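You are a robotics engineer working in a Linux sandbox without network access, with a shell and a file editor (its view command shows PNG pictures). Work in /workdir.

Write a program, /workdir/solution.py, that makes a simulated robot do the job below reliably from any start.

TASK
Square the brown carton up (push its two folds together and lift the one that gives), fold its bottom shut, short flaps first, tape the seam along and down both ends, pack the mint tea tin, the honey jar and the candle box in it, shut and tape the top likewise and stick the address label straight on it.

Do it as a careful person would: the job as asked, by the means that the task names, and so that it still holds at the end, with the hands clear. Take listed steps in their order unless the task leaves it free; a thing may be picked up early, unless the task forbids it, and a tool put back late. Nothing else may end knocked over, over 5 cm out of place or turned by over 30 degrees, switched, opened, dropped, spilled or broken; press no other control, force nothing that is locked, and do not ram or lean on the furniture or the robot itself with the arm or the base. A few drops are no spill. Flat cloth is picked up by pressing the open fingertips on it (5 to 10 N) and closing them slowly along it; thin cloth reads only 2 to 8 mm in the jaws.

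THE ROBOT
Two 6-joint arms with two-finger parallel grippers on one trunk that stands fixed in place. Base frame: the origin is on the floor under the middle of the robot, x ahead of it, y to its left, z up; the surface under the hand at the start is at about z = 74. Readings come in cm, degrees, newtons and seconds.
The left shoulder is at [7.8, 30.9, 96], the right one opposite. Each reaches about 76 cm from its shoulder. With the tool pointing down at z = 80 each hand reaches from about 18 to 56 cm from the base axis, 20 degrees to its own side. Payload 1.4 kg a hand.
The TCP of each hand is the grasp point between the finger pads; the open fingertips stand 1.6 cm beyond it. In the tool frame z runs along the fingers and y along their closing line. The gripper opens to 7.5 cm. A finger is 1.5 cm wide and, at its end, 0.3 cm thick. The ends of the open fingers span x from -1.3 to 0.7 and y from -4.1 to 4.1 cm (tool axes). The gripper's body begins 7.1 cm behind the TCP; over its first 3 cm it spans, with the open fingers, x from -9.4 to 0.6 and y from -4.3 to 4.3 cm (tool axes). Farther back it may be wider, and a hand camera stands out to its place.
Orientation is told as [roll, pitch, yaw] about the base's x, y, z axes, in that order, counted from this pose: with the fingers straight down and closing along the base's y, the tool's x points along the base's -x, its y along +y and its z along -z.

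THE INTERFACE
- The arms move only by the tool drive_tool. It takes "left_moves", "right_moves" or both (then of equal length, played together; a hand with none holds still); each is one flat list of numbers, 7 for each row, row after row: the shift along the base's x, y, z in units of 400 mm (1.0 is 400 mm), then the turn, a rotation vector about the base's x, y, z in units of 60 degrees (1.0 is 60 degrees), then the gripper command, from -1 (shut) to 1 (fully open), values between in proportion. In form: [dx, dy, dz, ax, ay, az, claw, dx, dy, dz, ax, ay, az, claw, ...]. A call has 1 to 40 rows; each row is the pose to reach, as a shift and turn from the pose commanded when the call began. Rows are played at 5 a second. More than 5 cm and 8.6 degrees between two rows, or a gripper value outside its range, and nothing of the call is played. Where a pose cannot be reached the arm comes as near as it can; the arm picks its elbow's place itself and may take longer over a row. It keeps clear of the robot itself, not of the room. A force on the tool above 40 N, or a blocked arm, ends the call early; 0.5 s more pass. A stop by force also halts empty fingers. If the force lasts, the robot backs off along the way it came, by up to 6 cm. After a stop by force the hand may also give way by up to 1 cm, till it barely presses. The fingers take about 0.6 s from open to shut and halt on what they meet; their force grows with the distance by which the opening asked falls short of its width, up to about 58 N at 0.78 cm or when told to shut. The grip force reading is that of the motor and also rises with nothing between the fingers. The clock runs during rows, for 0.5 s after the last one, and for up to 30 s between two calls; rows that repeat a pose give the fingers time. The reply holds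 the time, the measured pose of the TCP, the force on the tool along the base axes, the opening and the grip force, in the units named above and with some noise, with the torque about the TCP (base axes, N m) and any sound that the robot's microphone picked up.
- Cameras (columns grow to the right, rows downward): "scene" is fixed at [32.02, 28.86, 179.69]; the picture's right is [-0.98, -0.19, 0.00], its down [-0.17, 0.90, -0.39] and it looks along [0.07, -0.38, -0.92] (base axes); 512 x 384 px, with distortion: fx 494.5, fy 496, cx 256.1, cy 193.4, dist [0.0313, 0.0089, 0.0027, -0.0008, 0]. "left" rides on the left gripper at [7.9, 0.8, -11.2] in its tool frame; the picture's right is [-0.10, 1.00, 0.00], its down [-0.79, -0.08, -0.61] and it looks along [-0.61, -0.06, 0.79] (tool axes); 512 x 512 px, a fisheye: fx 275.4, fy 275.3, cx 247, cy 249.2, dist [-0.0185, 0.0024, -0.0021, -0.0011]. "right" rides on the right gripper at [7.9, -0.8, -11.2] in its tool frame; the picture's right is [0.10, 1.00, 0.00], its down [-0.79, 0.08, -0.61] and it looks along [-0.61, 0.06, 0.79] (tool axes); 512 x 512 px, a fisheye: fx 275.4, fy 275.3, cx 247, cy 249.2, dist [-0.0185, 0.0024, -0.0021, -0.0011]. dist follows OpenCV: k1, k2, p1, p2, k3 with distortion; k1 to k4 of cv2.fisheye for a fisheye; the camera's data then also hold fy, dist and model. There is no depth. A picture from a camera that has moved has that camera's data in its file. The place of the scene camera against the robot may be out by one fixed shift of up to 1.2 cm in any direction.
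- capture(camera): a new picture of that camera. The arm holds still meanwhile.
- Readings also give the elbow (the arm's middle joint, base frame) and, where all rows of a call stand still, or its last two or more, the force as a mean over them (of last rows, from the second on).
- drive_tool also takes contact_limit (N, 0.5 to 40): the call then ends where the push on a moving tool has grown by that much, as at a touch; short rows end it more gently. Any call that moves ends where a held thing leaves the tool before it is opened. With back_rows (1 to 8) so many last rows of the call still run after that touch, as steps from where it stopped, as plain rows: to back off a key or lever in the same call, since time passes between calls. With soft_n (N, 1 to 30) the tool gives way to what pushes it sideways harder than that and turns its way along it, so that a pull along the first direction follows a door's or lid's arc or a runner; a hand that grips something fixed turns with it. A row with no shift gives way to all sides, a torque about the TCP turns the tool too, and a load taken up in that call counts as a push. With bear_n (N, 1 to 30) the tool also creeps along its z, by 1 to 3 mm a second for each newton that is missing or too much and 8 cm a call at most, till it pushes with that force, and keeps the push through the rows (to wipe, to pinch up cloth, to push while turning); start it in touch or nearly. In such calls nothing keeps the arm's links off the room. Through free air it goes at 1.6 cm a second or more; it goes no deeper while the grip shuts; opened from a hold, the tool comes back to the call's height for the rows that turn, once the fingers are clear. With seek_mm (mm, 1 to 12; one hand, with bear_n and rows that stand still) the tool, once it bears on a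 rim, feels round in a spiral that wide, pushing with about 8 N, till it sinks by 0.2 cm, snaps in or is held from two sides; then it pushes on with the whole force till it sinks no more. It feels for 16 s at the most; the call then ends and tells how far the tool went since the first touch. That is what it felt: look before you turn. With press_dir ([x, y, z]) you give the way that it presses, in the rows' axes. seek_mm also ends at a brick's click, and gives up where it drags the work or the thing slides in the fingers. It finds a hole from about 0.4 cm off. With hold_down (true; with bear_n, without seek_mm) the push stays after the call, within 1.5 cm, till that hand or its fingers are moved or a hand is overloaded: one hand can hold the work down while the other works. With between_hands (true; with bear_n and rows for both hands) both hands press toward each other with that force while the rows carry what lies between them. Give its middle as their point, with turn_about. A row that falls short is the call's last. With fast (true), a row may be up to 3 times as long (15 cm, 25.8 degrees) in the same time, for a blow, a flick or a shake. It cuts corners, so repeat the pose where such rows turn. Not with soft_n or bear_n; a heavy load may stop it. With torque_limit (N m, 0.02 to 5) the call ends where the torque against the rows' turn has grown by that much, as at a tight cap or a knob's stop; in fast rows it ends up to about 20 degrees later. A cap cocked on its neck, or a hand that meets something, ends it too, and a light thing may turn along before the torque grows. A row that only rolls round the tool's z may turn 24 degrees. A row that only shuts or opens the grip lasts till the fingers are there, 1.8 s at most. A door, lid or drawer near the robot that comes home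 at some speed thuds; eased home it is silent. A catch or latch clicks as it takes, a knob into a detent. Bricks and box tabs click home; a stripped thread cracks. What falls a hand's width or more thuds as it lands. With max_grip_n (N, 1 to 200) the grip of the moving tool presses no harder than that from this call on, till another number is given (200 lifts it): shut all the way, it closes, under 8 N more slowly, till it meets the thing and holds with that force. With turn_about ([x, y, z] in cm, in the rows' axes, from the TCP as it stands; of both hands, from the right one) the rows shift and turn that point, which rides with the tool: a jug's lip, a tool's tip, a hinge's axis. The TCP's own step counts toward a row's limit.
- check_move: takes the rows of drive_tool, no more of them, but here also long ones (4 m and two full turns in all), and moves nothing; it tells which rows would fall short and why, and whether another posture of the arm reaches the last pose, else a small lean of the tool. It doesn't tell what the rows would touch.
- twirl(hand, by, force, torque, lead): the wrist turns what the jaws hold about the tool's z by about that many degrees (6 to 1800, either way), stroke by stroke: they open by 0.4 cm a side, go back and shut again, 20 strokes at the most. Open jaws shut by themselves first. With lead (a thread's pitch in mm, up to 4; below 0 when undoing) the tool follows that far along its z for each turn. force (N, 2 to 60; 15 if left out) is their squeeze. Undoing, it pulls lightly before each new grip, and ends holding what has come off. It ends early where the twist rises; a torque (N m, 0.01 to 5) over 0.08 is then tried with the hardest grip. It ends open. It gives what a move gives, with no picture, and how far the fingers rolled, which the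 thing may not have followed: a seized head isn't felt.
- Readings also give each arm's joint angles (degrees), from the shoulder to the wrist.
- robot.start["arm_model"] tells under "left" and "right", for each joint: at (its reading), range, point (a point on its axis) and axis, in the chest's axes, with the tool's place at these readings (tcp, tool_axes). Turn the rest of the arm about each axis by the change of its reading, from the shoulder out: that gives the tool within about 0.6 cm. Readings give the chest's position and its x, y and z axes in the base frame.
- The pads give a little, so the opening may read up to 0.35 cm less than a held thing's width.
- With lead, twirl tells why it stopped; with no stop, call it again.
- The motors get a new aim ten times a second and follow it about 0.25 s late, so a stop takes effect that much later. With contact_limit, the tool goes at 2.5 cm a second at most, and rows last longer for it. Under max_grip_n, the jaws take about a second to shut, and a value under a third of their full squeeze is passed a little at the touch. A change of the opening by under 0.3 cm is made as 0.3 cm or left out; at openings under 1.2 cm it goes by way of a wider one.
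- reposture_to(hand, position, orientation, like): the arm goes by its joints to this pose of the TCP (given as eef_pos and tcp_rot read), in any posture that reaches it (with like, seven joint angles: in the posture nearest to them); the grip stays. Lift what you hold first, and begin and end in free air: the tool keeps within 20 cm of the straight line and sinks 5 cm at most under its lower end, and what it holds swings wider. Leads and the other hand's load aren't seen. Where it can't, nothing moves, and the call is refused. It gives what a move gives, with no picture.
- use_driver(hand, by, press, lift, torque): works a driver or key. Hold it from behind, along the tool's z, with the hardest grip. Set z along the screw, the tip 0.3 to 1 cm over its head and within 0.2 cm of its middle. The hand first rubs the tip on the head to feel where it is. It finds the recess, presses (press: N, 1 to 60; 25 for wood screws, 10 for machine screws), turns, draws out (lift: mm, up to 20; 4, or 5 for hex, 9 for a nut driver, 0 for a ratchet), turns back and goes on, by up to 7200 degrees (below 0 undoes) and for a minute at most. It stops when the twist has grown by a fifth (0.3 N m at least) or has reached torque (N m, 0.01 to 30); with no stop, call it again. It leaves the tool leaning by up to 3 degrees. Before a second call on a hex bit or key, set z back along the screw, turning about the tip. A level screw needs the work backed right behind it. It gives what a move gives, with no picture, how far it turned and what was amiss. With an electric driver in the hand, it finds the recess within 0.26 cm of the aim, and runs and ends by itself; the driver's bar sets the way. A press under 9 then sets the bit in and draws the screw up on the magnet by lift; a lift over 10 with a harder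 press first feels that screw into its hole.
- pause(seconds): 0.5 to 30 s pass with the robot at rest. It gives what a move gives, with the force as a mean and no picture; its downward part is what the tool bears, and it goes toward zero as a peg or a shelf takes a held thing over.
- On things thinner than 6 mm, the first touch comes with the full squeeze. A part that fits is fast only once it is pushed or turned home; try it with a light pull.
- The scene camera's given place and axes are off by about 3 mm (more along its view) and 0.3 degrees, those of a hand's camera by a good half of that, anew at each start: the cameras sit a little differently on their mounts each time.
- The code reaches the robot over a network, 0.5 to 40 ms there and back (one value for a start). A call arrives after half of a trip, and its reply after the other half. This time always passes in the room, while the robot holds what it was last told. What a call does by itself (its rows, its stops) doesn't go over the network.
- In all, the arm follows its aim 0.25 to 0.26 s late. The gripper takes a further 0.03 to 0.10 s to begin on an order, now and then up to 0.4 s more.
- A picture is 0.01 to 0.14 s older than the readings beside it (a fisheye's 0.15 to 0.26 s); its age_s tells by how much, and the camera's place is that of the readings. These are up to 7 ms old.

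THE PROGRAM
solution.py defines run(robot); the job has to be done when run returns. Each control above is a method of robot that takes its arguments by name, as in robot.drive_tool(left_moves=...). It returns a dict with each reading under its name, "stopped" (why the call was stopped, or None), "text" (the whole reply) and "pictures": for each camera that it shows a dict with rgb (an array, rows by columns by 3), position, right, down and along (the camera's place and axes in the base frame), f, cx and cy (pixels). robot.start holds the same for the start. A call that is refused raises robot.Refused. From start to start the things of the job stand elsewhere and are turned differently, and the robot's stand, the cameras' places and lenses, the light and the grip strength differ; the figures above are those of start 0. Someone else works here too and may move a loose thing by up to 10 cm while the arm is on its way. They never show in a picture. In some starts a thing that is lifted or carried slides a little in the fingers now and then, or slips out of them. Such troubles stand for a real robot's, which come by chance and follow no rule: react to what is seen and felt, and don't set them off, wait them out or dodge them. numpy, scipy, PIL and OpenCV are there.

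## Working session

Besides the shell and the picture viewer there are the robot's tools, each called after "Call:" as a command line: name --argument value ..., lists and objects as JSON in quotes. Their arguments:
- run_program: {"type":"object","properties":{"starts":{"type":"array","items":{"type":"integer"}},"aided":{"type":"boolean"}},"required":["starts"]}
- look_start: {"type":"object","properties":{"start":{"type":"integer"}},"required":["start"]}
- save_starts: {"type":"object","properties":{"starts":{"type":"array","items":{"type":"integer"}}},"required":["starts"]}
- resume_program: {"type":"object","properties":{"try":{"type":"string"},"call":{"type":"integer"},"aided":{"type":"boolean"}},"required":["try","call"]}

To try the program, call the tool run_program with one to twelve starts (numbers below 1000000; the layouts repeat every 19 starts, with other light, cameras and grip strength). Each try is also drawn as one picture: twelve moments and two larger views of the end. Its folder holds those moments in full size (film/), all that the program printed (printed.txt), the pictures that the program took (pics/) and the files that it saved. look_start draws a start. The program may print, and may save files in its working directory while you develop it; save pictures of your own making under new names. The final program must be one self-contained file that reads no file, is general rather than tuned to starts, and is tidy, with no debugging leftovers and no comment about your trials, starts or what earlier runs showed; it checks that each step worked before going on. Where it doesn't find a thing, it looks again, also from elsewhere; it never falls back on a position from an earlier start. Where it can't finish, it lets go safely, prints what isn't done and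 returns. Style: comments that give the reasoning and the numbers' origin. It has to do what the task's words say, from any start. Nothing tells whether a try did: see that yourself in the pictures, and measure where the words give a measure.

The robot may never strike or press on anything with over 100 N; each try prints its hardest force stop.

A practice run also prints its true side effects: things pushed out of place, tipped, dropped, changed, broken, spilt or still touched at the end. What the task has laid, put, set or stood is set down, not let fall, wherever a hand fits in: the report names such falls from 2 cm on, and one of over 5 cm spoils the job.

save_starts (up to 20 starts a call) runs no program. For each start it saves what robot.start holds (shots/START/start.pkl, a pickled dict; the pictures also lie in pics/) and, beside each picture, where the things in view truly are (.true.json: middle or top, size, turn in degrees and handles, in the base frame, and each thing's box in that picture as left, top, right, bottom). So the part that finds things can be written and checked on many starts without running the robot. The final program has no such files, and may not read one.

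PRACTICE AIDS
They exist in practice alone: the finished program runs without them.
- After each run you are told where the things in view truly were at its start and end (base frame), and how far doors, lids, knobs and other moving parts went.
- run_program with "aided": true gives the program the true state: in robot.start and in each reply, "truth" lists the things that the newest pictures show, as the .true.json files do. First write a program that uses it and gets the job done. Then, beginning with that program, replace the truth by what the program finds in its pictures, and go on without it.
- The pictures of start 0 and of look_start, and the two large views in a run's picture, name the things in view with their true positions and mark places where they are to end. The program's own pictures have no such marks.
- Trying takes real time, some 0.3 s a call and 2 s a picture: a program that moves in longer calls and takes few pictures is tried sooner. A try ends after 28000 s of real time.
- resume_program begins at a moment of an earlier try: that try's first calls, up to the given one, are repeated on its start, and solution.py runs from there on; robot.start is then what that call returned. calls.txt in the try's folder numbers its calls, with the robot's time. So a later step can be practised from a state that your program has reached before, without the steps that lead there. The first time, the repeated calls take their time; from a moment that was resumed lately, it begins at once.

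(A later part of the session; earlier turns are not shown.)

```bash
cd /workdir && cat p/j_flaps.py p/k_tape.py p/h_gun.py
```

```text
# ---------------------------------------------------------------- the flaps

def rest_angle(held):
    """Where a flap comes to rest after it has been held at this angle for some seconds, as measured."""
    return 0.62 * held - 3.5 * np.sign(held)


def push_flaps(bench, jobs, push, radius=6.3, avoid=None):
    """Pushes flaps round their hinges with the fingertips. jobs: {arm: (flap, angle, offset along its hinge)}.

    avoid: {arm: more boxes to keep clear of at the end}. The fingers stay there; returns their ways back.
    """
    rig, carton = bench.rig, bench.carton
    way = {arm: np.sign(to - getattr(carton, name)) for arm, (name, to, _) in jobs.items()}

    def angle(arm, share):
        name, to, _ = jobs[arm]
        return np.interp(share, (0, 1), (getattr(carton, name) - 18 * way[arm], to))

    def moved(arm, share):
        return max(0, (angle(arm, share) - getattr(carton, jobs[arm][0])) * way[arm])

    def state(share):
        return replace(carton, **{name: getattr(carton, name) + moved(arm, share) * way[arm] for arm, (name, _, _) in jobs.items()})

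    def point(arm, share):
        name, _, offset = jobs[arm]
        hinge, out, fold = carton.flap(name, angle(arm, share))
        return hinge + out * radius - fold * 0.4 * way[arm] + unit(carton.wall(name)[1]) * offset

    def force(arm, share):
        return carton.flap(jobs[arm][0], angle(arm, share))[2] * way[arm] * push * min(1, moved(arm, share) / 15)

    def space_at(arm, share):
        return bench.space('carton').plus(work=state(share).boxes() + (avoid or {}).get(arm, []) * (share == 1))

    span = max(abs(angle(arm, 1) - angle(arm, 0)) for arm in jobs)
    keys = np.linspace(0, 1, 2 + int(span / 40)).tolist()
    poses = plan_tips(rig, {arm: lambda share, arm=arm: point(arm, share) for arm in jobs}, keys, space_at)
    for arm in jobs:
        travel(rig, arm, backed(poses[arm](0), 2.5), bench.space(), gap=0)
        rig.settle(arm)
    # A finger that falls behind slides toward the hinge and shoves the carton away, so they go in short steps.
    shares = np.linspace(0, 1, int(span / 2.2))
    rig.follow({arm: [(*poses[arm](share), force(arm, share)) for share in shares] for arm in jobs}, steer=list(jobs))
    bench.note(state(1))
    ways_back = {}
    for arm, (name, to, _) in jobs.items():
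        free = np.interp(rest_angle(to) * way[arm] - 15, (angle(arm, 0) * way[arm], to * way[arm]), (0, 1))
        ways_back[arm] = [poses[arm](share) for share in np.linspace(1, free, 8)]
    return ways_back


def let_flaps_go(bench, ways_back, names):
    """Waits until the creases have set, and takes the fingers back as the flaps spring after them."""
    bench.rig.robot.pause(seconds=8)
    for arm in ways_back:
        arm.trim = np.zeros(6)
    bench.rig.follow(ways_back)
    bench.note(replace(bench.carton, **{name: rest_angle(getattr(bench.carton, name)) for name in names}))
    for arm in ways_back:
        back_off(bench.rig, arm, bench.space(), 3)


def inspect(bench, names, *arms):
    """Looks at the carton and measures the angles of these flaps."""
    carton = bench.look(bench.carton, *arms, aim=True, skew=3)
    angles = {name: flap_angle(bench.views, carton, name, -75, 125) for name in names}
    print('  FLAPS', *[f'{k} {a:.0f} ({s:.2f})' for k, (a, s) in angles.items()], '| true', flaps_text())  # DEV
    return bench.note(replace(carton, **{name: angle for name, (angle, score) in angles.items() if score > 0.25}))


def bend_pair(bench, names, angle, push):
    """Both hands push opposite flaps at once, so that the light carton stays where it is."""
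    arms, carton = (bench.left, bench.right) if names == SHORT else (bench.right, bench.left), bench.carton
    if names == LONG and angle > 0 and abs(carton.near - carton.far) > 20:
        # Their forces would not balance. So the one that is ahead is shut first, and the carton is held down by it.
        jobs = [(bench.right, ('near', angle, 3)), (bench.left, ('far', angle, -3))][::1 if carton.near > carton.far else -1]
        back = push_flaps(bench, dict(jobs[:1]), push)
        bench.rig.move(jobs[0][0], (*jobs[0][0].goal, -12 * Z))
        back.update(push_flaps(bench, dict(jobs[1:]), push))
    else:
        back = push_flaps(bench, {arm: (name, angle, 0) for arm, name in zip(arms, names)}, push)
    let_flaps_go(bench, back, names)


def bend_until(bench, names, angle, push, done):
    """Bends a pair of flaps unless done(angles) says that they stand right, and makes sure of it."""
    for _ in range(3):
        if done(vec(*[getattr(bench.carton, name) for name in names])).all():
            return
        bend_pair(bench, names, angle, push)
        inspect(bench, names, *bench.rig.arms)
    raise Trouble(f'the {" and ".join(names)} flaps do not stay as they are bent')


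def fold_bottom(bench):
    """The short flaps are bent far into the carton, so that they stay level and the long ones can pass over them."""
    if min(bench.carton.left, bench.carton.right) < 87:
        bend_until(bench, LONG, -35, 4, lambda angles: angles < -3)
        bend_until(bench, SHORT, 156, 3.5, lambda angles: angles >= 87)
    bend_until(bench, LONG, 89, 5, lambda angles: angles > 35)


def spread_flaps(bench):
    """Bends the flaps outward, to make room for the hand."""
    bend_until(bench, LONG, -60, 5, lambda angles: angles < -18)
    bend_until(bench, SHORT, -60, 3, lambda angles: angles < -18)


def fold_top(bench):
    """The goods keep the left flap from being bent far enough to stay, so it is held until a long flap covers it."""
    rig, left, right = bench.rig, bench.left, bench.right
    covering = [replace(bench.carton, near=angle).boxes()[6] for angle in (50, 70, 90)]
    back = push_flaps(bench, {left: ('left', 100, 3), right: ('right', 156, 2)}, 3.5, avoid={left: covering})
    rig.move(left, (*left.goal, -6 * Z))
    let_flaps_go(bench, {right: back[right]}, ['right'])
    back = push_flaps(bench, {right: ('near', 88, 3)}, 4)
    left.trim = np.zeros(6)
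    rig.move(left, backed(left.goal, 5))
    bench.note(replace(bench.carton, left=90))
    back.update(push_flaps(bench, {left: ('far', 88, -3)}, 4))
    let_flaps_go(bench, back, LONG)
    inspect(bench, LONG, *rig.arms)
# ---------------------------------------------------------------- taping

# The roller's way over the carton, in its frame: u, w, the handle's angle to the direction of travel along the seam,
# and the force along u and w. The roller's radius is 1.2 cm. Tape pays out while the handle leads; leant far back
# over the tape, the gun cuts it about 2 cm behind the roller. So it has to be moving up when it first touches.
STROKE_START = vec((15, -2.8, 125, 0, 0), (12.9, -2.0, 125, 0, 0), (12.4, -1.0, 125, -3, 0), (12.4, 0.5, 124, -5.5, 0),
                   (12.4, 4.0, 120, -5.5, 0), (12.2, 6.6, 112, 0, 0), (10.8, 7.2, 105, 0, 0), (9.5, 6.3, 100, 0, -3), (8, 6.3, 100, -0.7, -5),
                   (2, 6.3, 100, -0.7, -5))
STROKE_SEAM = vec((-4, 6.3, 85, -0.7, -5), (-9, 6.3, 68, -0.7, -5), (-10.5, 6.5, 60, -0.7, 0), (-12.5, 7.2, 48, -0.7, 0), (-14.3, 6.8, 38, -0.7, 0),
                  (-14.3, 4, 38, 0, 0))
STROKE_END = vec((-12.4, 3.6, 36, 3, 0), (-12.4, 3, 36, 5.5, -1.5), (-12.4, -2, 36, 5.5, -1.5), (-12.4, -2, 44, 4, 0), (-12.4, -2, 56, 4, 0))
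STROKE_AWAY = vec((-15.5, -0.5, 56, 0, 0), (-16.5, 9, 65, 0, 0))


def gun_pose(carton, u, w, lean):
    R = carton.R @ ry(lean) @ rx(90)
    return carton.at(u, 0, w) + R @ (HANDLE - ROLLER), R @ WORK_GRIP


def work_place(bench, carton, wish, give, room):
    """A place where the carton can be folded and taped: the stroke takes nearly all the range of the right wrist."""
    gone = [good.name for good in GOODS if carton.under]
    arm, space = bench.right, Space(BODY + boxes_of(bench.others('carton', GUN.name, *gone)))
    held, arm.held = arm.held, np.c_[(GUN_BALLS[:, :3] - HANDLE) @ WORK_GRIP, GUN_BALLS[:, 3]]

    def awkward(places):
        cartons = replace(carton, x=places[:, 0], y=places[:, 1], yaw=places[:, 2])
        total = norm((places - wish) / give) ** 2
        for u, w, lean, _, _ in (STROKE_START[0], STROKE_START[4], STROKE_SEAM[4], STROKE_END[2], STROKE_END[4], STROKE_AWAY[0]):
            total = posture_cost(arm, *gun_pose(cartons, u, w, lean), HANDLE_WIDTH, space, total, room=2.5, keep=150)
        return total - norm((places - wish) / give) ** 2

    place = bench.best_place(carton, wish, give, np.vstack([balls(rectangle(0, 0, 0, LENGTH, WIDTH, 4)[:, 0], 3), room]), awkward)
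    arm.held = held
    return place


def tape_seam(bench):
    """Tapes up the right end, along the seam and down the left end, while the left hand holds flaps and carton."""
    rig, left, right = bench.rig, bench.left, bench.right
    park(rig, left, bench.space())
    take_gun(bench, WORK_GRIP)
    travel(rig, right, gun_pose(bench.carton, 16, 12, 112), bench.space())
    rig.settle(right)
    bench.view(left, bench.carton.at(4, 0, 6), bench.space(), Z - 1.3 * bench.carton.R[:, 0], 34)
    carton = bench.look(bench.carton, left)
    shut = replace(carton, near=90, far=90)
    top = HEIGHT / 2 + BOARD

    def roller():
        p, R = right.pose
        return (p + R @ ((ROLLER - HANDLE) @ WORK_GRIP) - carton.at()) @ carton.R

    true = true_roller(bench)  # DEV
    error, aside, last = (true[1] - roller()[1] if true is not None else 0), 0, STROKE_START[0, :3]
    print('  SIGHT', fmt(roller()), true, error)  # DEV

    def roll(points):
        """Goes through these points in short calls, and steers against the drift to the side."""
        nonlocal aside, last
        for point in points:
            force = carton.R @ vec(point[3], 0, point[4])
            for u, w, lean in np.linspace(last, point[:3], 2 + int(norm(point[:2] - last[:2]) / 3.3))[1:]:
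                p, R = gun_pose(carton, u, w, lean)
                rig.move(right, (p + carton.R[:, 1] * (aside - error), R, np.r_[force, np.cross(carton.at(u, 0, w) - p, force)]))
                aside = np.clip(aside - 0.6 * (roller()[1] + error), -2, 2)
                show_roller(bench, (u, w), roller(), aside)  # DEV
            last = point[:3]

    def beside_gun(points):
        space = bench.space('carton').plus(work=shut.boxes())
        for u, w, lean, _, _ in points:
            space = space.beside(right, right.solve(*gun_pose(carton, u, w, lean))[0], HANDLE_WIDTH)
        return space

    def press(pose, push):
        rig.move(left, *[(*raised(pose, up), -Z * push * (1 - up / 7)) for up in np.linspace(4, 0, 9)], hold=2)

    # The open left hand presses both long flaps down, until enough tape lies on them.
    u, turn, lean, flip = grid((-7, -6, -5), range(-20, 21, 5), range(0, 61, 4), (0, 180)).T
    hold = best_pose(left, carton.at(0, 0, top) + u[:, None] * carton.R[:, 0], carton.R @ rz(turn) @ ry(-lean) @ rz(flip) @ DOWN, 6,
                     beside_gun(STROKE_START[[4, -1]]), (turn / 10) ** 2 + (lean / 30) ** 2, above=6.5)
    travel(rig, left, raised(hold, 6.5), bench.space(), gap=6)
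    rig.settle(left)
    press(hold, 13)
    bench.note(shut)
    travel(rig, right, gun_pose(carton, *STROKE_START[0, :3]), bench.space())
    rig.settle(right)
    rig.heard = ''
    roll(STROKE_START)
    left.trim = np.zeros(6)
    rig.move(left, raised(hold, 3))
    if not carton.under:
        # The empty carton is so light that the tape would drag it along, so the left hand holds it down beside the seam.
        u, way, lean, turn = grid((-7, -4, -1), range(-90, 10, 10), range(20, 66, 7), range(0, 360, 20)).T
        brace = best_pose(left, carton.at(0, 5.3, top) + u[:, None] * carton.R[:, 0], carton.R @ rz(way) @ ry(-lean) @ rz(turn) @ DOWN, 0,
                          beside_gun([STROKE_START[-1], *STROKE_SEAM[[0, 1, 3, 4]], *STROKE_END[[2, 4]]]), (u / 6) ** 2 + (lean / 40) ** 2, above=4)
        travel(rig, left, raised(brace, 4), bench.space(), gap=0)
        rig.settle(left)
        press(brace, 17)
    else:
        park(rig, left, bench.space())
    roll(STROKE_SEAM)
    rig.heard = ''
    roll(STROKE_END)
    roll(STROKE_AWAY)
    if not carton.under:
        left.trim = np.zeros(6)
        rig.move(left, raised(brace, 3))
        park(rig, left, bench.space())
    set_down(bench, right)
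    check_tape(bench)


def check_tape(bench):
    """Looks at the carton from both ends. The tape is of a deeper orange than the card beside it."""
    carton, top = bench.carton, HEIGHT / 2 + BOARD
    cameras = [bench.view(arm, carton.at(-8 * arm.side, 0, 3), bench.space(), Z - 1.2 * arm.side * carton.R[:, 0], 30) for arm in bench.rig.arms]
    views = [View(camera, bench.rig) for camera in cameras + [bench.rig.capture('scene')]]
    carton = bench.note(locate(views, carton, 4, 12, bench.others('carton'))[0])
    end = LENGTH / 2 + BOARD / 2
    parts = {'right end': grid([end], np.arange(4, -4, -0.5)), 'seam': grid(np.arange(-10, 11), [top]), 'left end': grid([-end], np.arange(4, -4, -0.5))}
    for name, spots in parts.items():
        points = np.array([[carton.at(u, v, w) for v in (-5, -1, 1, 5)] for u, w in spots])
        seen = np.array([view.sees(points.reshape(-1, 3), carton.boxes()).reshape(-1, 4).min(1) for view in views])
        deeper = np.array([view.read(view.tint, view.camera.project(points))[..., 2] @ (-0.5, 0.5, 0.5, -0.5) for view in views])
        print('  TAPE', name, ' '.join('%d' % v for v in 100 * (deeper * seen).sum(0) / (seen.sum(0) + 0.01)), seen.mean(1))  # DEV
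# ---------------------------------------------------------------- carrying things

def pick_up(bench, arm, name, grip, gaps, squeeze, filling, load):
    """Lifts a thing. grip(thing): the tool's pose in its frame. gaps: of the open jaws and with the thing between them.

    filling: balls that fill it. load: its weight and its centre of mass. Both are in its frame.
    """
    rig, plan = bench.rig, []

    def hover(thing):
        plan[:] = g, G = grip(thing)
        return {arm: (thing.at(*g) + 7.5 * Z, thing.R @ G)}

    thing = bench.approach(name, hover, gap=gaps[0])
    g, G = plan
    rig.move(arm, (thing.at(*g) + 3 * Z, thing.R @ G), step=1.5)
    rig.settle(arm)
    rig.shift(arm, -3 * Z, step=0.8, hold=1)
    rig.jaws(arm, 0, max_grip_n=squeeze)
    if abs(arm.gap - gaps[1]) > 0.4:
        raise Trouble(f'the fingers missed the {name}')
    arm.cargo = bench.things.pop(name), g, G
    arm.held, arm.load = np.c_[(filling[:, :3] - g) @ G, filling[:, 3]], (load[0], (load[1] - g) @ G)
    rig.shift(arm, 6 * Z, step=1.5)


def set_down(bench, arm, place=None):
    """Sets what the hand carries on the table: at this place, or where it came from."""
    rig, (thing, g, G) = bench.rig, arm.cargo
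    place = place or thing
    travel(rig, arm, (place.at(*g) + 4 * Z, place.R @ G), bench.space())
    rig.settle(arm)
    rig.shift(arm, -4 * Z, step=0.8, hold=1)
    arm.let_go()
    bench.note(place)
    rig.jaws(arm, max(6, arm.gap + 1.5))
    rig.shift(arm, 8 * Z, step=2, hold=2)
    return bench.look(place, arm)


def withdraw(bench):
    """Ends whatever the hands were at: they put back what they carry, let go of the carton and go to their sides."""
    rig = bench.rig
    for arm in rig.arms:
        arm.trim = np.zeros(6)
        if arm.cargo and arm.gap < 1:
            # It has slipped out, and will be looked for under the hand.
            (thing, g, G), (p, R) = arm.cargo, arm.pose
            x, y, _ = p - R @ G.T @ g
            bench.note(replace(thing, x=x, y=y, yaw=thing.yaw + rotvec(R @ G.T @ thing.R.T)[2]))
            arm.let_go()
        elif not arm.cargo and arm.grip == 0 and arm.gap > 0.15:
            rig.jaws(arm, max(3.5, arm.gap + 1.5))
    for arm in rig.arms * 2:
        with suppress(Stopped):       # if one arm is in the other's way, that one gets free at its second turn
            back_off(rig, arm, bench.space(), 4)
    for arm in sorted(rig.arms, key=lambda arm: bool(arm.cargo)):
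        if arm.cargo:
            set_down(bench, arm)
        park(rig, arm, bench.space().plus(boxes_of(bench.doubts)))


# ---------------------------------------------------------------- the tape gun

# In the gun's frame: where its handle is gripped, its roller, and its centre of mass (from the torque that it causes).
HANDLE, ROLLER, GUN_MASS, GUN_WEIGHT = vec(-5.5, -1.7, 2.5), vec(14, -4.9, 2.9), vec(3, 0.3, 2.6), 4.2
HANDLE_WIDTH = 2.17
GUN_BALLS = np.vstack([balls(ring(3.65, 1.05, 2.9, 2.8, 8)[:, 0], 2.7), balls(grid([-14, -11, -8], [-1.65], [2.9]), 1.6),
                       balls(grid([10], [-2], [1.6, 4.2]), 1.5), balls(grid([14], [-4.9], [1.4, 4.4]), 1.2)])
# Only with the hand's camera toward the roller does the wrist have the range for a whole seam. As the gun lies at first,
# the wrist cannot turn that far, so it is first laid aside at another angle with the plain grip.
PLAIN_GRIP, WORK_GRIP = ry(-18) @ DOWN, ry(-18) @ rz(180) @ DOWN


def take_gun(bench, grip):
    pick_up(bench, bench.right, GUN.name, lambda _: (HANDLE, grip), (6, HANDLE_WIDTH), 200, GUN_BALLS, (GUN_WEIGHT, GUN_MASS))


def lay_gun_aside(bench, flat):
    """Lays the gun out of the way of the flat carton's next place, and so that it can be taken up for work."""
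    arm, gun = bench.right, bench.things[GUN.name]
    room = np.vstack([GUN_BALLS + (0, 0, 0, 2), GUN_BALLS * (1, 1, 0, 0)])

    def awkward(places):
        guns = replace(gun, x=places[:, 0], y=places[:, 1], yaw=places[:, 2])
        margins = [arm.solve(guns.at(*HANDLE) + up * Z, guns.R @ grip)[1] for grip in (PLAIN_GRIP, WORK_GRIP) for up in (0, 8)]
        near = box_distance(guns.placed(GUN_BALLS[:, :3]), flat.boxes()[:4]) - GUN_BALLS[:, 3]
        return 3 * strain(np.min(margins, 0)) + 2 * np.maximum(8 - near.min(1), 0) ** 2

    place = bench.best_place(gun, (gun.x, min(gun.y, -58), gun.yaw + 15), (5, 5, 20), room, awkward)
    take_gun(bench, PLAIN_GRIP)
    set_down(bench, arm, place)
```

```bash
cd /workdir && cat p/b_robot.py p/e_things.py
```

```text
# ---------------------------------------------------------------- arms

# The joints are springs. These stiffnesses (N m/rad) and the friction in Arm.lead are fitted to the difference
# between commanded and measured joint angles; the gears' give (degrees per N m) and play to the cameras' places.
STIFFNESS = vec(80, 80, 80, 10, 10, 10)
GIVE = vec(0, 0.045, 0.08, 0.53, 0.9, 0)
PLAY = vec(0.14, 0.04, 0, 0.04, 0.08, 0.17)
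TRIM_LIMIT = vec(4, 4, 4, 12, 12, 8)      # degrees of extra lead, about 12 N at the fingertips
NO_FORCE = np.zeros(3)


class Arm:
    """One arm. Joint angles are always those that it reports; poses are where the tool truly is."""

    def __init__(self, name, reply):
        self.name, self.side = name, 1 if name == 'left' else -1
        self.offsets, self.shift = np.zeros(6), np.zeros(3)       # of the joints' zeros and of the whole arm
        self.eye_shift, self.eye_turn = np.zeros(3), np.eye(3)    # of the camera on its mount
        self.let_go()
        self.read(reply)
        self.rest()
        self.grip = self.gap

    def let_go(self):
        self.cargo = None                 # what it carries, as it last stood, and the tool's pose in that thing's frame
        self.held = np.zeros((0, 4))      # balls (x, y, z, radius) that fill what it carries, in the tool frame
        self.load = (0, np.zeros(3))      # that thing's weight and centre of mass

    def read(self, reply):
        angles = Rotation.from_euler('xyz', reply[self.name + '_tcp_rot'], degrees=True)
        self.reading = vec(*reply[self.name + '_eef_pos']), angles.as_matrix() @ DOWN
        # Both are rounded, so their mean is finer than either. The third of the seven joints never moves.
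        self.q = (inverse(self.side, *self.reading) + np.delete(reply[self.name + '_joint angles'], 2)) / 2
        self.gap = reply[self.name + '_finger_gap']

    def rest(self):
        """Takes the place where the arm stands as its aim, as the robot does after a stop."""
        self.command, self.aim = self.reading, self.q.copy()
        self.heading, self.trim = np.zeros(6), np.zeros(6)

    def true(self, q):
        return q + self.offsets + GIVE * weight_torques(q + self.offsets)

    def pose_at(self, q):
        p, R = forward(self.side, self.true(q))
        return p + self.shift, R

    @property
    def pose(self):
        return self.pose_at(self.q)

    @property
    def goal(self):
        return self.pose_at(self.aim)

    @property
    def tip(self):
        p, R = self.pose
        return p + R @ TIP

    @property
    def lag(self):
        """How far the fingertips stand from their aim: the surest sign of contact on these soft arms."""
        p, R = self.goal
        return self.tip - p - R @ TIP

    def margin(self, q):
        """Degrees to the nearest joint limit, which binds the true and the reported angle, or to a stretched elbow."""
        low, high = q + np.minimum(self.offsets, 0), q + np.maximum(self.offsets, 0)
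        return np.minimum(np.minimum(low - Q_MIN, Q_MAX - high).min(-1) - 1.5, low[..., 2] - 34)

    def solve(self, p, R):
        q = inverse(self.side, p - self.shift, R)
        q = q - GIVE * weight_torques(q) - self.offsets
        return q, self.margin(q)

    def lead(self, q, heading, push):
        """How far the command must lie beyond q for the arm to get there and push with this force (and torque)."""
        p, R, joints, axes = chain(self.side, q + self.offsets)

        def torques(point, force):
            return vec(*[np.cross(point - joint, force) @ axis for joint, axis in zip(joints, axes)]) / 100

        wanted = torques(p, push[:3]) + torques(p + R @ self.load[1], Z * self.load[0])
        if len(push) == 6:
            wanted += np.array(axes) @ push[3:] / 100
        # Friction grows with the weight that a joint bears.
        borne = weight_torques(q + self.offsets)
        friction = vec(0.3, 0.25, 0.3, 0.5, 0.58, 0.55) + vec(0, 0.11, 0.11, 0.4, 1.2, 0) * abs(borne)
        return np.degrees(wanted / STIFFNESS) + heading * friction + vec(0, 0, -0.2, 0, 0, 0) + self.trim


class Rig:
    """The robot's controls in terms of true poses and of forces."""

    def __init__(self, robot):
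        self.robot = robot
        self.left, self.right = self.arms = Arm('left', robot.start), Arm('right', robot.start)
        self.scene_shift, self.scene_turn = np.zeros(3), np.eye(3)
        self.heard = ''

    def other(self, arm):
        return self.right if arm is self.left else self.left

    def capture(self, name):
        return Camera(name, self.robot.capture(camera=name)['pictures'][name], self)

    def play(self, rows, **options):
        """Runs {arm: [(joint angles, force), ...]}, all lists equally long."""
        commands = {}
        for arm, own in rows.items():
            before, heading, commands[arm] = arm.aim, arm.heading, []
            for q, push in own:
                # Friction turns round as soon as a joint has gone a tenth of a degree the other way.
                heading = np.clip(heading + (q - before) / 0.1, -1, 1)
                ahead = np.clip(q + arm.lead(q, heading, push), Q_MIN + 0.3, Q_MAX - 0.3)
                commands[arm].append((forward(arm.side, ahead), q, heading))
                before = q
        # The lead may stretch a row beyond the 5 cm and 8.6 degrees that are allowed.
        sequence, last = [], {arm: arm.command for arm in rows}
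        for row in zip(*commands.values()):
            row = dict(zip(rows, row))
            count = max(steps_between(last[arm], row[arm][0], 4.9, 8.4) for arm in rows)
            parts = {arm: between(last[arm], row[arm][0], count) for arm in rows}
            sequence += [{arm: (parts[arm][i], *row[arm][1:]) for arm in rows} for i in range(count)]
            last = {arm: row[arm][0] for arm in rows}
        for i in range(0, len(sequence), 40):
            self.drive(sequence[i:i + 40], options)

    def drive(self, part, options):
        moves = {}
        for arm in part[0]:
            p0, R0 = arm.command
            poses = [row[arm][0] for row in part]
            moves[arm.name + '_moves'] = [float(v) for p, R in poses
                                          for v in (*(p - p0) / 40, *rotvec(R @ R0.T) / 60, arm.grip / 3.75 - 1)]
        try:
            # A row that falls short would leave the commanded pose unknown, so the robot is asked first.
            answer = self.robot.check_move(**moves)['text']
            if 'fall short' in answer:
                raise Unreachable(answer)
            reply = self.robot.drive_tool(**moves, **options)
        except self.robot.Refused as refusal:
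            raise Stopped(str(refusal))
        for arm in self.arms:
            arm.read(reply)
        lines = reply['text'].split('\n')
        self.heard = ' '.join(line for line in lines if line.startswith('heard'))
        why = reply['stopped'] or ' '.join(line for line in lines if 'out of reach' in line)
        for arm in part[0]:
            arm.command, arm.aim, arm.heading = part[-1][arm]
            if why:
                arm.rest()
        if why:
            raise Stopped(why)

    def follow(self, paths, step=1.0, hold=0, steer=(), **options):
        """Takes each arm in {arm: [(position, rotation[, force]), ...]} through its poses, in straight lines.

        Arms in steer make up for their lag every third row, and so overcome a resistance that isn't known.
        """
        rows, last = {arm: [] for arm in paths}, {arm: arm.goal for arm in paths}
        for poses in zip(*paths.values()):
            count = max(steps_between(last[arm], pose, step, min(3 * step + 1.5, 7)) for arm, pose in zip(paths, poses))
            for arm, pose in zip(paths, poses):
                for p, R in between(last[arm], pose, count):
                    q, margin = arm.solve(p, R)
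                    if margin < -1:
                        raise Trouble(f'the {arm.name} arm cannot reach {p.round()}')
                    rows[arm].append((q, pose[2] if len(pose) > 2 else NO_FORCE))
                last[arm] = pose
        rows = {arm: own + own[-1:] * hold for arm, own in rows.items()}
        total = len(next(iter(rows.values())))
        chunk = 3 if steer else total
        for i in range(0, total, chunk):
            self.play({arm: own[i:i + chunk] for arm, own in rows.items()}, **options)
            for arm in steer:
                if norm(arm.lag) > 3:
                    raise Trouble(f'the {arm.name} hand is held up')
                arm.trim = np.clip(arm.trim + 0.8 * (arm.aim - arm.q), -TRIM_LIMIT, TRIM_LIMIT)

    def move(self, arm, *poses, **options):
        self.follow({arm: poses}, **options)

    def shift(self, arm, by, **options):
        p, R = arm.goal
        self.move(arm, (p + by, R), **options)

    def settle(self, arm):
        """Works off the few millimetres by which an arm comes to rest beside its aim."""
        for _ in range(3):
            if norm(arm.lag) < 0.15:
                break
            arm.trim = np.clip(arm.trim + 0.8 * (arm.aim - arm.q), -TRIM_LIMIT, TRIM_LIMIT)
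            self.move(arm, arm.goal, hold=1)

    def jaws(self, arm, gap, **options):
        arm.grip = float(np.clip(gap, 0, 7.5))
        self.move(arm, arm.goal, hold=6 if gap == 0 else 3, **options)


# ---------------------------------------------------------------- cameras

# What the shut gripper covers of its own camera's picture, and the fisheye's image circle.
GRIPPER_OUTLINE = np.array([(245, 200), (272, 243), (316, 298), (330, 335), (388, 338), (388, 422), (338, 457), (338, 512),
                            (156, 512), (156, 457), (104, 422), (104, 338), (162, 335), (176, 295), (218, 243)])
HAND_MASK = cv2.fillPoly(cv2.circle(np.zeros((512, 512), np.uint8), (247, 249), 292, 255, -1), [GRIPPER_OUTLINE], 0)


class Camera:
    """One picture with the lens and the place that it was taken from."""

    def __init__(self, name, data, rig):
        self.name, self.rgb = name, data['rgb']
        self.focal, self.centre = vec(data['f'], data.get('fy', data['f'])), vec(data['cx'], data['cy'])
        self.lens, self.fisheye = vec(*data.get('dist', [0] * 5)), data.get('model') == 'fisheye'
        u, _, vt = np.linalg.svd(np.column_stack([data['right'], data['down'], data['along']]))
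        self.given = vec(*data['position']), u @ vt
        self.postures = {arm.name: (arm.q - PLAY * arm.heading, arm.gap) for arm in rig.arms}
        self.mask = HAND_MASK if self.fisheye else np.full(self.rgb.shape[:2], 255, np.uint8)
        for arm in rig.arms:
            if arm.name == name:
                p, R = arm.reading
                self.given = (self.given[0] - p) @ R, R.T @ self.given[1]
        self.place(rig)

    def place(self, rig):
        """Sets the camera's true pose from the rig's calibration."""
        if self.name == 'scene':
            self.p, self.R = self.given[0] + rig.scene_shift, rig.scene_turn @ self.given[1]
        else:
            arm = getattr(rig, self.name)
            p, R = arm.pose_at(self.postures[self.name][0])
            self.p, self.R = p + R @ (self.given[0] + arm.eye_shift), R @ arm.eye_turn @ self.given[1]

    def distort(self, x, y):
        k = self.lens
        r2 = x * x + y * y
        gain = 1 + r2 * (k[0] + r2 * (k[1] + r2 * k[4]))
        return np.stack([x * gain + 2 * k[2] * x * y + k[3] * (r2 + 2 * x * x), y * gain + k[2] * (r2 + 2 * y * y) + 2 * k[3] * x * y], -1)

    def stretch(self, angle):
        k, a2 = self.lens, angle * angle
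        return 1 + a2 * (k[0] + a2 * (k[1] + a2 * (k[2] + a2 * k[3])))

    def project(self, points):
        c = (points - self.p) @ self.R
        if self.fisheye:
            r = np.hypot(c[..., 0], c[..., 1]) + 1e-9
            angle = np.minimum(np.arctan2(r, c[..., 2]), 1.4)
            return c[..., :2] * (angle * self.stretch(angle) / r)[..., None] * self.focal + self.centre
        depth = np.maximum(c[..., 2], 1)
        return self.distort(np.clip(c[..., 0] / depth, -2, 2), np.clip(c[..., 1] / depth, -2, 2)) * self.focal + self.centre

    def rays(self, pixels):
        """Unit vectors toward these pixels, in the camera's axes."""
        seen = (pixels - self.centre) / self.focal
        if self.fisheye:
            r = angle = norm(seen) + 1e-9
            for _ in range(6):
                angle = r / self.stretch(angle)
            return np.c_[seen * (np.sin(angle) / r)[:, None], np.cos(angle)]
        ideal = seen
        for _ in range(6):
            ideal = ideal + seen - self.distort(*ideal.T)
        return unit(np.c_[ideal, np.ones(len(ideal))])
# ---------------------------------------------------------------- what the things look like

# Colours as brightness, log(red/green) and log(green/blue), each against the table's, as the pictures show them.
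TINTS = {'red': (-0.35, 0.72, -0.13), 'crimson': (-0.35, 0.58, -0.33), 'orange': (-0.2, 0.2, 0.48), 'gold': (0.05, -0.08, 0.33),
         'green': (-0.85, -0.5, 0), 'white': (0.45, -0.21, -0.28), 'black': (-0.5, -0.22, -0.31), 'wood': (0, 0, 0)}
TINT_SPREAD = vec(0.45, 0.14, 0.18)


def rectangle(u, v, z, length, width, step=2.5):
    """Points along a level rectangle and its direction there, as an array of (point, direction)."""
    corners = vec(u, v, z) + vec((-1, -1, 0), (1, -1, 0), (1, 1, 0), (-1, 1, 0)) * vec(length, width, 0) / 2
    marks = []
    for a, b in zip(corners, np.roll(corners, -1, 0)):
        count = max(1, round(norm(b - a) / step))
        marks += [(a + (b - a) * t, unit(b - a)) for t in (np.arange(count) + 0.5) / count]
    return np.array(marks)


def ring(u, v, z, radius, count=14):
    turns = rz(np.arange(count) * 360 / count)
    return np.stack([vec(u, v, z) + turns[..., 0] * radius, turns[..., 1]], 1)


def posts(length, width, *heights):
    return np.array([(point, Z) for point in grid([-length / 2, length / 2], [-width / 2, width / 2], heights)])


def point_of(x, y, z):
    return np.stack(np.broadcast_arrays(x, y, z), -1)


@dataclass
class Thing:
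    """A rigid thing, in its own frame: u along it, v across it and the height above the table.

    Its place may be given by arrays, for as many places at once.
    """
    name: str
    solids: list       # boxes that fill it
    marks: list        # its sharp edges, as (point, direction)
    spots: dict        # colour: points that show this colour from most sides
    x: float = 0
    y: float = 0
    yaw: float = 0
    z: float = TABLE

    @property
    def R(self):
        return rz(self.yaw)

    def at(self, u=0.0, v=0.0, z=0.0):
        return point_of(self.x, self.y, self.z) + self.R @ vec(u, v, z)

    def placed(self, points):
        return self.at()[..., None, :] + points @ np.swapaxes(self.R, -1, -2)

    def boxes(self):
        return [(self.at(*centre), self.R @ R, half) for centre, R, half in self.solids]

    def edges(self, pick=slice(None)):
        marks = np.vstack(self.marks)[pick]
        return self.placed(marks[:, 0]), marks[:, 1] @ np.swapaxes(self.R, -1, -2)


# All sizes are measured in the pictures. The goods stand on the tray's floor, 0.6 cm above the table.
TIN = Thing('mint tea tin', [box((0, 0, 4), (5, 5, 6.8))],
            [rectangle(0, 0, 7.35, 4.9, 4.9, 1.3), rectangle(0, 0, 6.2, 5, 5), rectangle(0, 0, 0.6, 4.8, 4.8), posts(4.8, 4.8, 2, 3.5, 5)],
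            {'green': grid([-1.9, 1.9], [-1.9, 1.9], [1.3, 5.3]), 'gold': grid([-1.5, 1.5], [-1.5, 1.5], [7.3])})
JAR = Thing('honey jar', [box((0, 0, 3.8), (4.5, 4.5, 6.4), rz(turn)) for turn in (0, 45)],
            [ring(0, 0, 7, 2.35), ring(0, 0, 5.8, 2.45), ring(0, 0, 0.6, 2.45)],
            {'gold': ring(0, 0, 7, 1.7, 8)[:, 0], 'orange': ring(0, 0, 5, 2.3, 6)[:, 0]})
CANDLES = Thing('candle box', [box((0, 0, 3.1), (9, 4.6, 5))],
                [rectangle(0, 0, 5.6, 9, 4.6, 1.5), rectangle(0, 0, 0.6, 9, 4.6), posts(9, 4.6, 1.8, 3.1, 4.4)],
                {'crimson': grid([-3.7, -1.2, 1.2, 3.7], [-1.6, 1.6], [1.5, 5])})
TRAY = Thing('tray', [box((0, 0, 0.7), (22, 14, 1.4))], [rectangle(0, 0, 0.8, 21.3, 13.4, 1.5)], {})
# The label lies on its feeder and stands 2.4 cm out over its near end.
LABEL = Thing('label', [box((2.6, 0, 3.7), (11.8, 12, 7.4)), box((0, 0, 7.3), (11.4, 7.6, 0.3))], [rectangle(0, 0, 7.5, 11.4, 7.6, 1)],
              {'white': grid([-5.2, -1.5, 2, 5.2], [-3.3, 3.3], [7.5]), 'black': grid([0, 3.5, 7.2], [-4.9, 4.9], [4, 7.3])})
# The tape gun lies on its side: handle, roll and roller.
GUN = Thing('tape gun', [box((-9.1, -1.65, 2.9), (12.4, 2.4, 3.2)), box((11, -3.2, 2.9), (8.5, 4, 5.6), rz(-35))]
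            + [box((3.65, 1.05, 2.9), (10, 4.3, 5), rz(turn)) for turn in (0, 45, 90, 135)],
            [rectangle(-9.1, -1.65, 4.25, 12.2, 2, 1.5), rectangle(-9.1, -1.65, 1.5, 12.2, 2, 1.5), ring(3.65, 1.05, 5.4, 5.3, 20),
             ring(3.65, 1.05, 5.4, 3.7), ring(3.65, 1.05, 0.6, 5.3), ring(13.9, -4.8, 5.7, 1.05, 8)],
            {'red': np.vstack([grid([-14, -11, -8, -5], [-1.65], [2.2, 3.8]), ring(3.65, 1.05, 5.4, 2.3, 4)[:, 0]]),
             'orange': ring(3.65, 1.05, 5, 4.6, 8)[:, 0]})
# The leaflet leans back on its stand; its place is the middle of its foot.
LEAFLET = Thing('leaflet', [box(ry(30.6) @ Z * 15.2, (1, 42, 30.6), ry(30.6))], [rectangle(-15.4, 0, 0, 30, 41.9) @ ry(120.6).T], {})

# The carton between the middle planes of its board.
LENGTH, WIDTH, HEIGHT, FLAP, BOARD = 22.05, 15.3, 9.6, 7.6, 0.35
FLAT = 3.5             # the angle between its walls as it lies flat
SHORT, LONG = ('left', 'right'), ('near', 'far')
# Points on its panels' edges: the panel, how far along each of its two sides, and which side the edge runs along.
# The hinges are left to the walls, and the corners to the long walls.
CARTON_MARKS = np.array([(panel, s, t, 1) for panel in range(12) for t in (1, -1)[:1 + (panel < 4)]
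                         for s in np.linspace(-0.85, 0.85, 5 if panel % 4 < 2 else 7)]
                        + [(panel, s, t, 2) for panel in range(2, 12) for s in (1, -1) for t in (-0.6, 0, 0.6)])


@dataclass
class Carton:
    """u runs to its right end, v to its far wall and w to the end that is up. Lying, that end faces the robot.

    Its place and angles may be given by arrays, for as many cartons at once.
    """
    x: float
    y: float
    yaw: float
    skew: float = 90       # the angle between its walls
    left: float = 0        # the flaps at the end that is up: 0 in line with their walls and 90 shut
    right: float = 0
    near: float = 0
    far: float = 0
    under: float = 0       # all flaps at the other end
    lying: float = 0       # 1 on its near wall, 0 on its end, and between the two while it is turned
    name = 'carton'
    spots = {}

    @property
    def R(self):
        return rz(self.yaw) @ rx(90 * self.lying)

    def at(self, u=0.0, v=0.0, w=0.0):
        z = (0.2 + WIDTH / 2 * sin(self.skew)) * sin(90 * self.lying) + (HEIGHT / 2 + max(0.2, FLAP * cos(self.under))) * cos(90 * self.lying)
        return point_of(self.x, self.y, TABLE + z) + self.R @ vec(u, v, w)

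    def slid(self, u):
        return replace(self, x=self.x + u * cos(self.yaw), y=self.y + u * sin(self.yaw))

    def wall(self, name):
        """The middle of a wall, half its length as a vector, and its inward normal."""
        R = self.R
        along, across = R[..., 0] * LENGTH / 2, apply(R, rz(self.skew)[..., 0]) * WIDTH / 2
        side = -1 if name in ('left', 'near') else 1
        if name in SHORT:
            return self.at() + side * along, across, side * unit(np.cross(R[..., 2], across))
        return self.at() + side * across, along, -side * R[..., 1]

    def flap(self, name, angle, end=1):
        """The middle of a flap's hinge, the flap's direction from there, and the direction in which it folds."""
        middle, _, inward = self.wall(name)
        up, angle = end * self.R[..., 2], np.asarray(angle)[..., None]
        # The short flaps fold in under the long ones, so their hinges lie a board's thickness lower.
        return middle + up * (HEIGHT / 2 - 0.4 * (name in SHORT)), up * cos(angle) + inward * sin(angle), inward * cos(angle) - up * sin(angle)

    def panels(self):
        """The walls, the upper flaps and the other flaps, each as its middle and half of each of its sides."""
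        walls, flaps = [], {1: [], -1: []}
        for name in SHORT + LONG:
            middle, along, _ = self.wall(name)
            walls += [middle, along, self.R[..., 2] * (HEIGHT / 2 - 0.4 * (name in SHORT))]
            for end, angle in ((1, getattr(self, name)), (-1, self.under)):
                hinge, out, _ = self.flap(name, angle, end)
                flaps[end] += [hinge + out * FLAP / 2, along - unit(along) * 0.2, out * FLAP / 2]
        vectors = np.stack(np.broadcast_arrays(*walls, *flaps[1], *flaps[-1]), -2)
        return vectors.reshape(*vectors.shape[:-2], 12, 3, 3)

    def boxes(self):
        return [(middle, np.column_stack([unit(a), unit(b), unit(np.cross(a, b))]), vec(norm(a), norm(b), BOARD / 2))
                for middle, a, b in self.panels()]

    def edges(self, pick=slice(None)):
        panel, s, t, way = CARTON_MARKS[pick].T
        panels, panel = self.panels(), panel.astype(int)
        points = panels[..., panel, 0, :] + s[:, None] * panels[..., panel, 1, :] + t[:, None] * panels[..., panel, 2, :]
        return points, unit(panels)[..., panel, way.astype(int), :]


def boxes_of(things):
    return [solid for thing in things for solid in thing.boxes()]
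```

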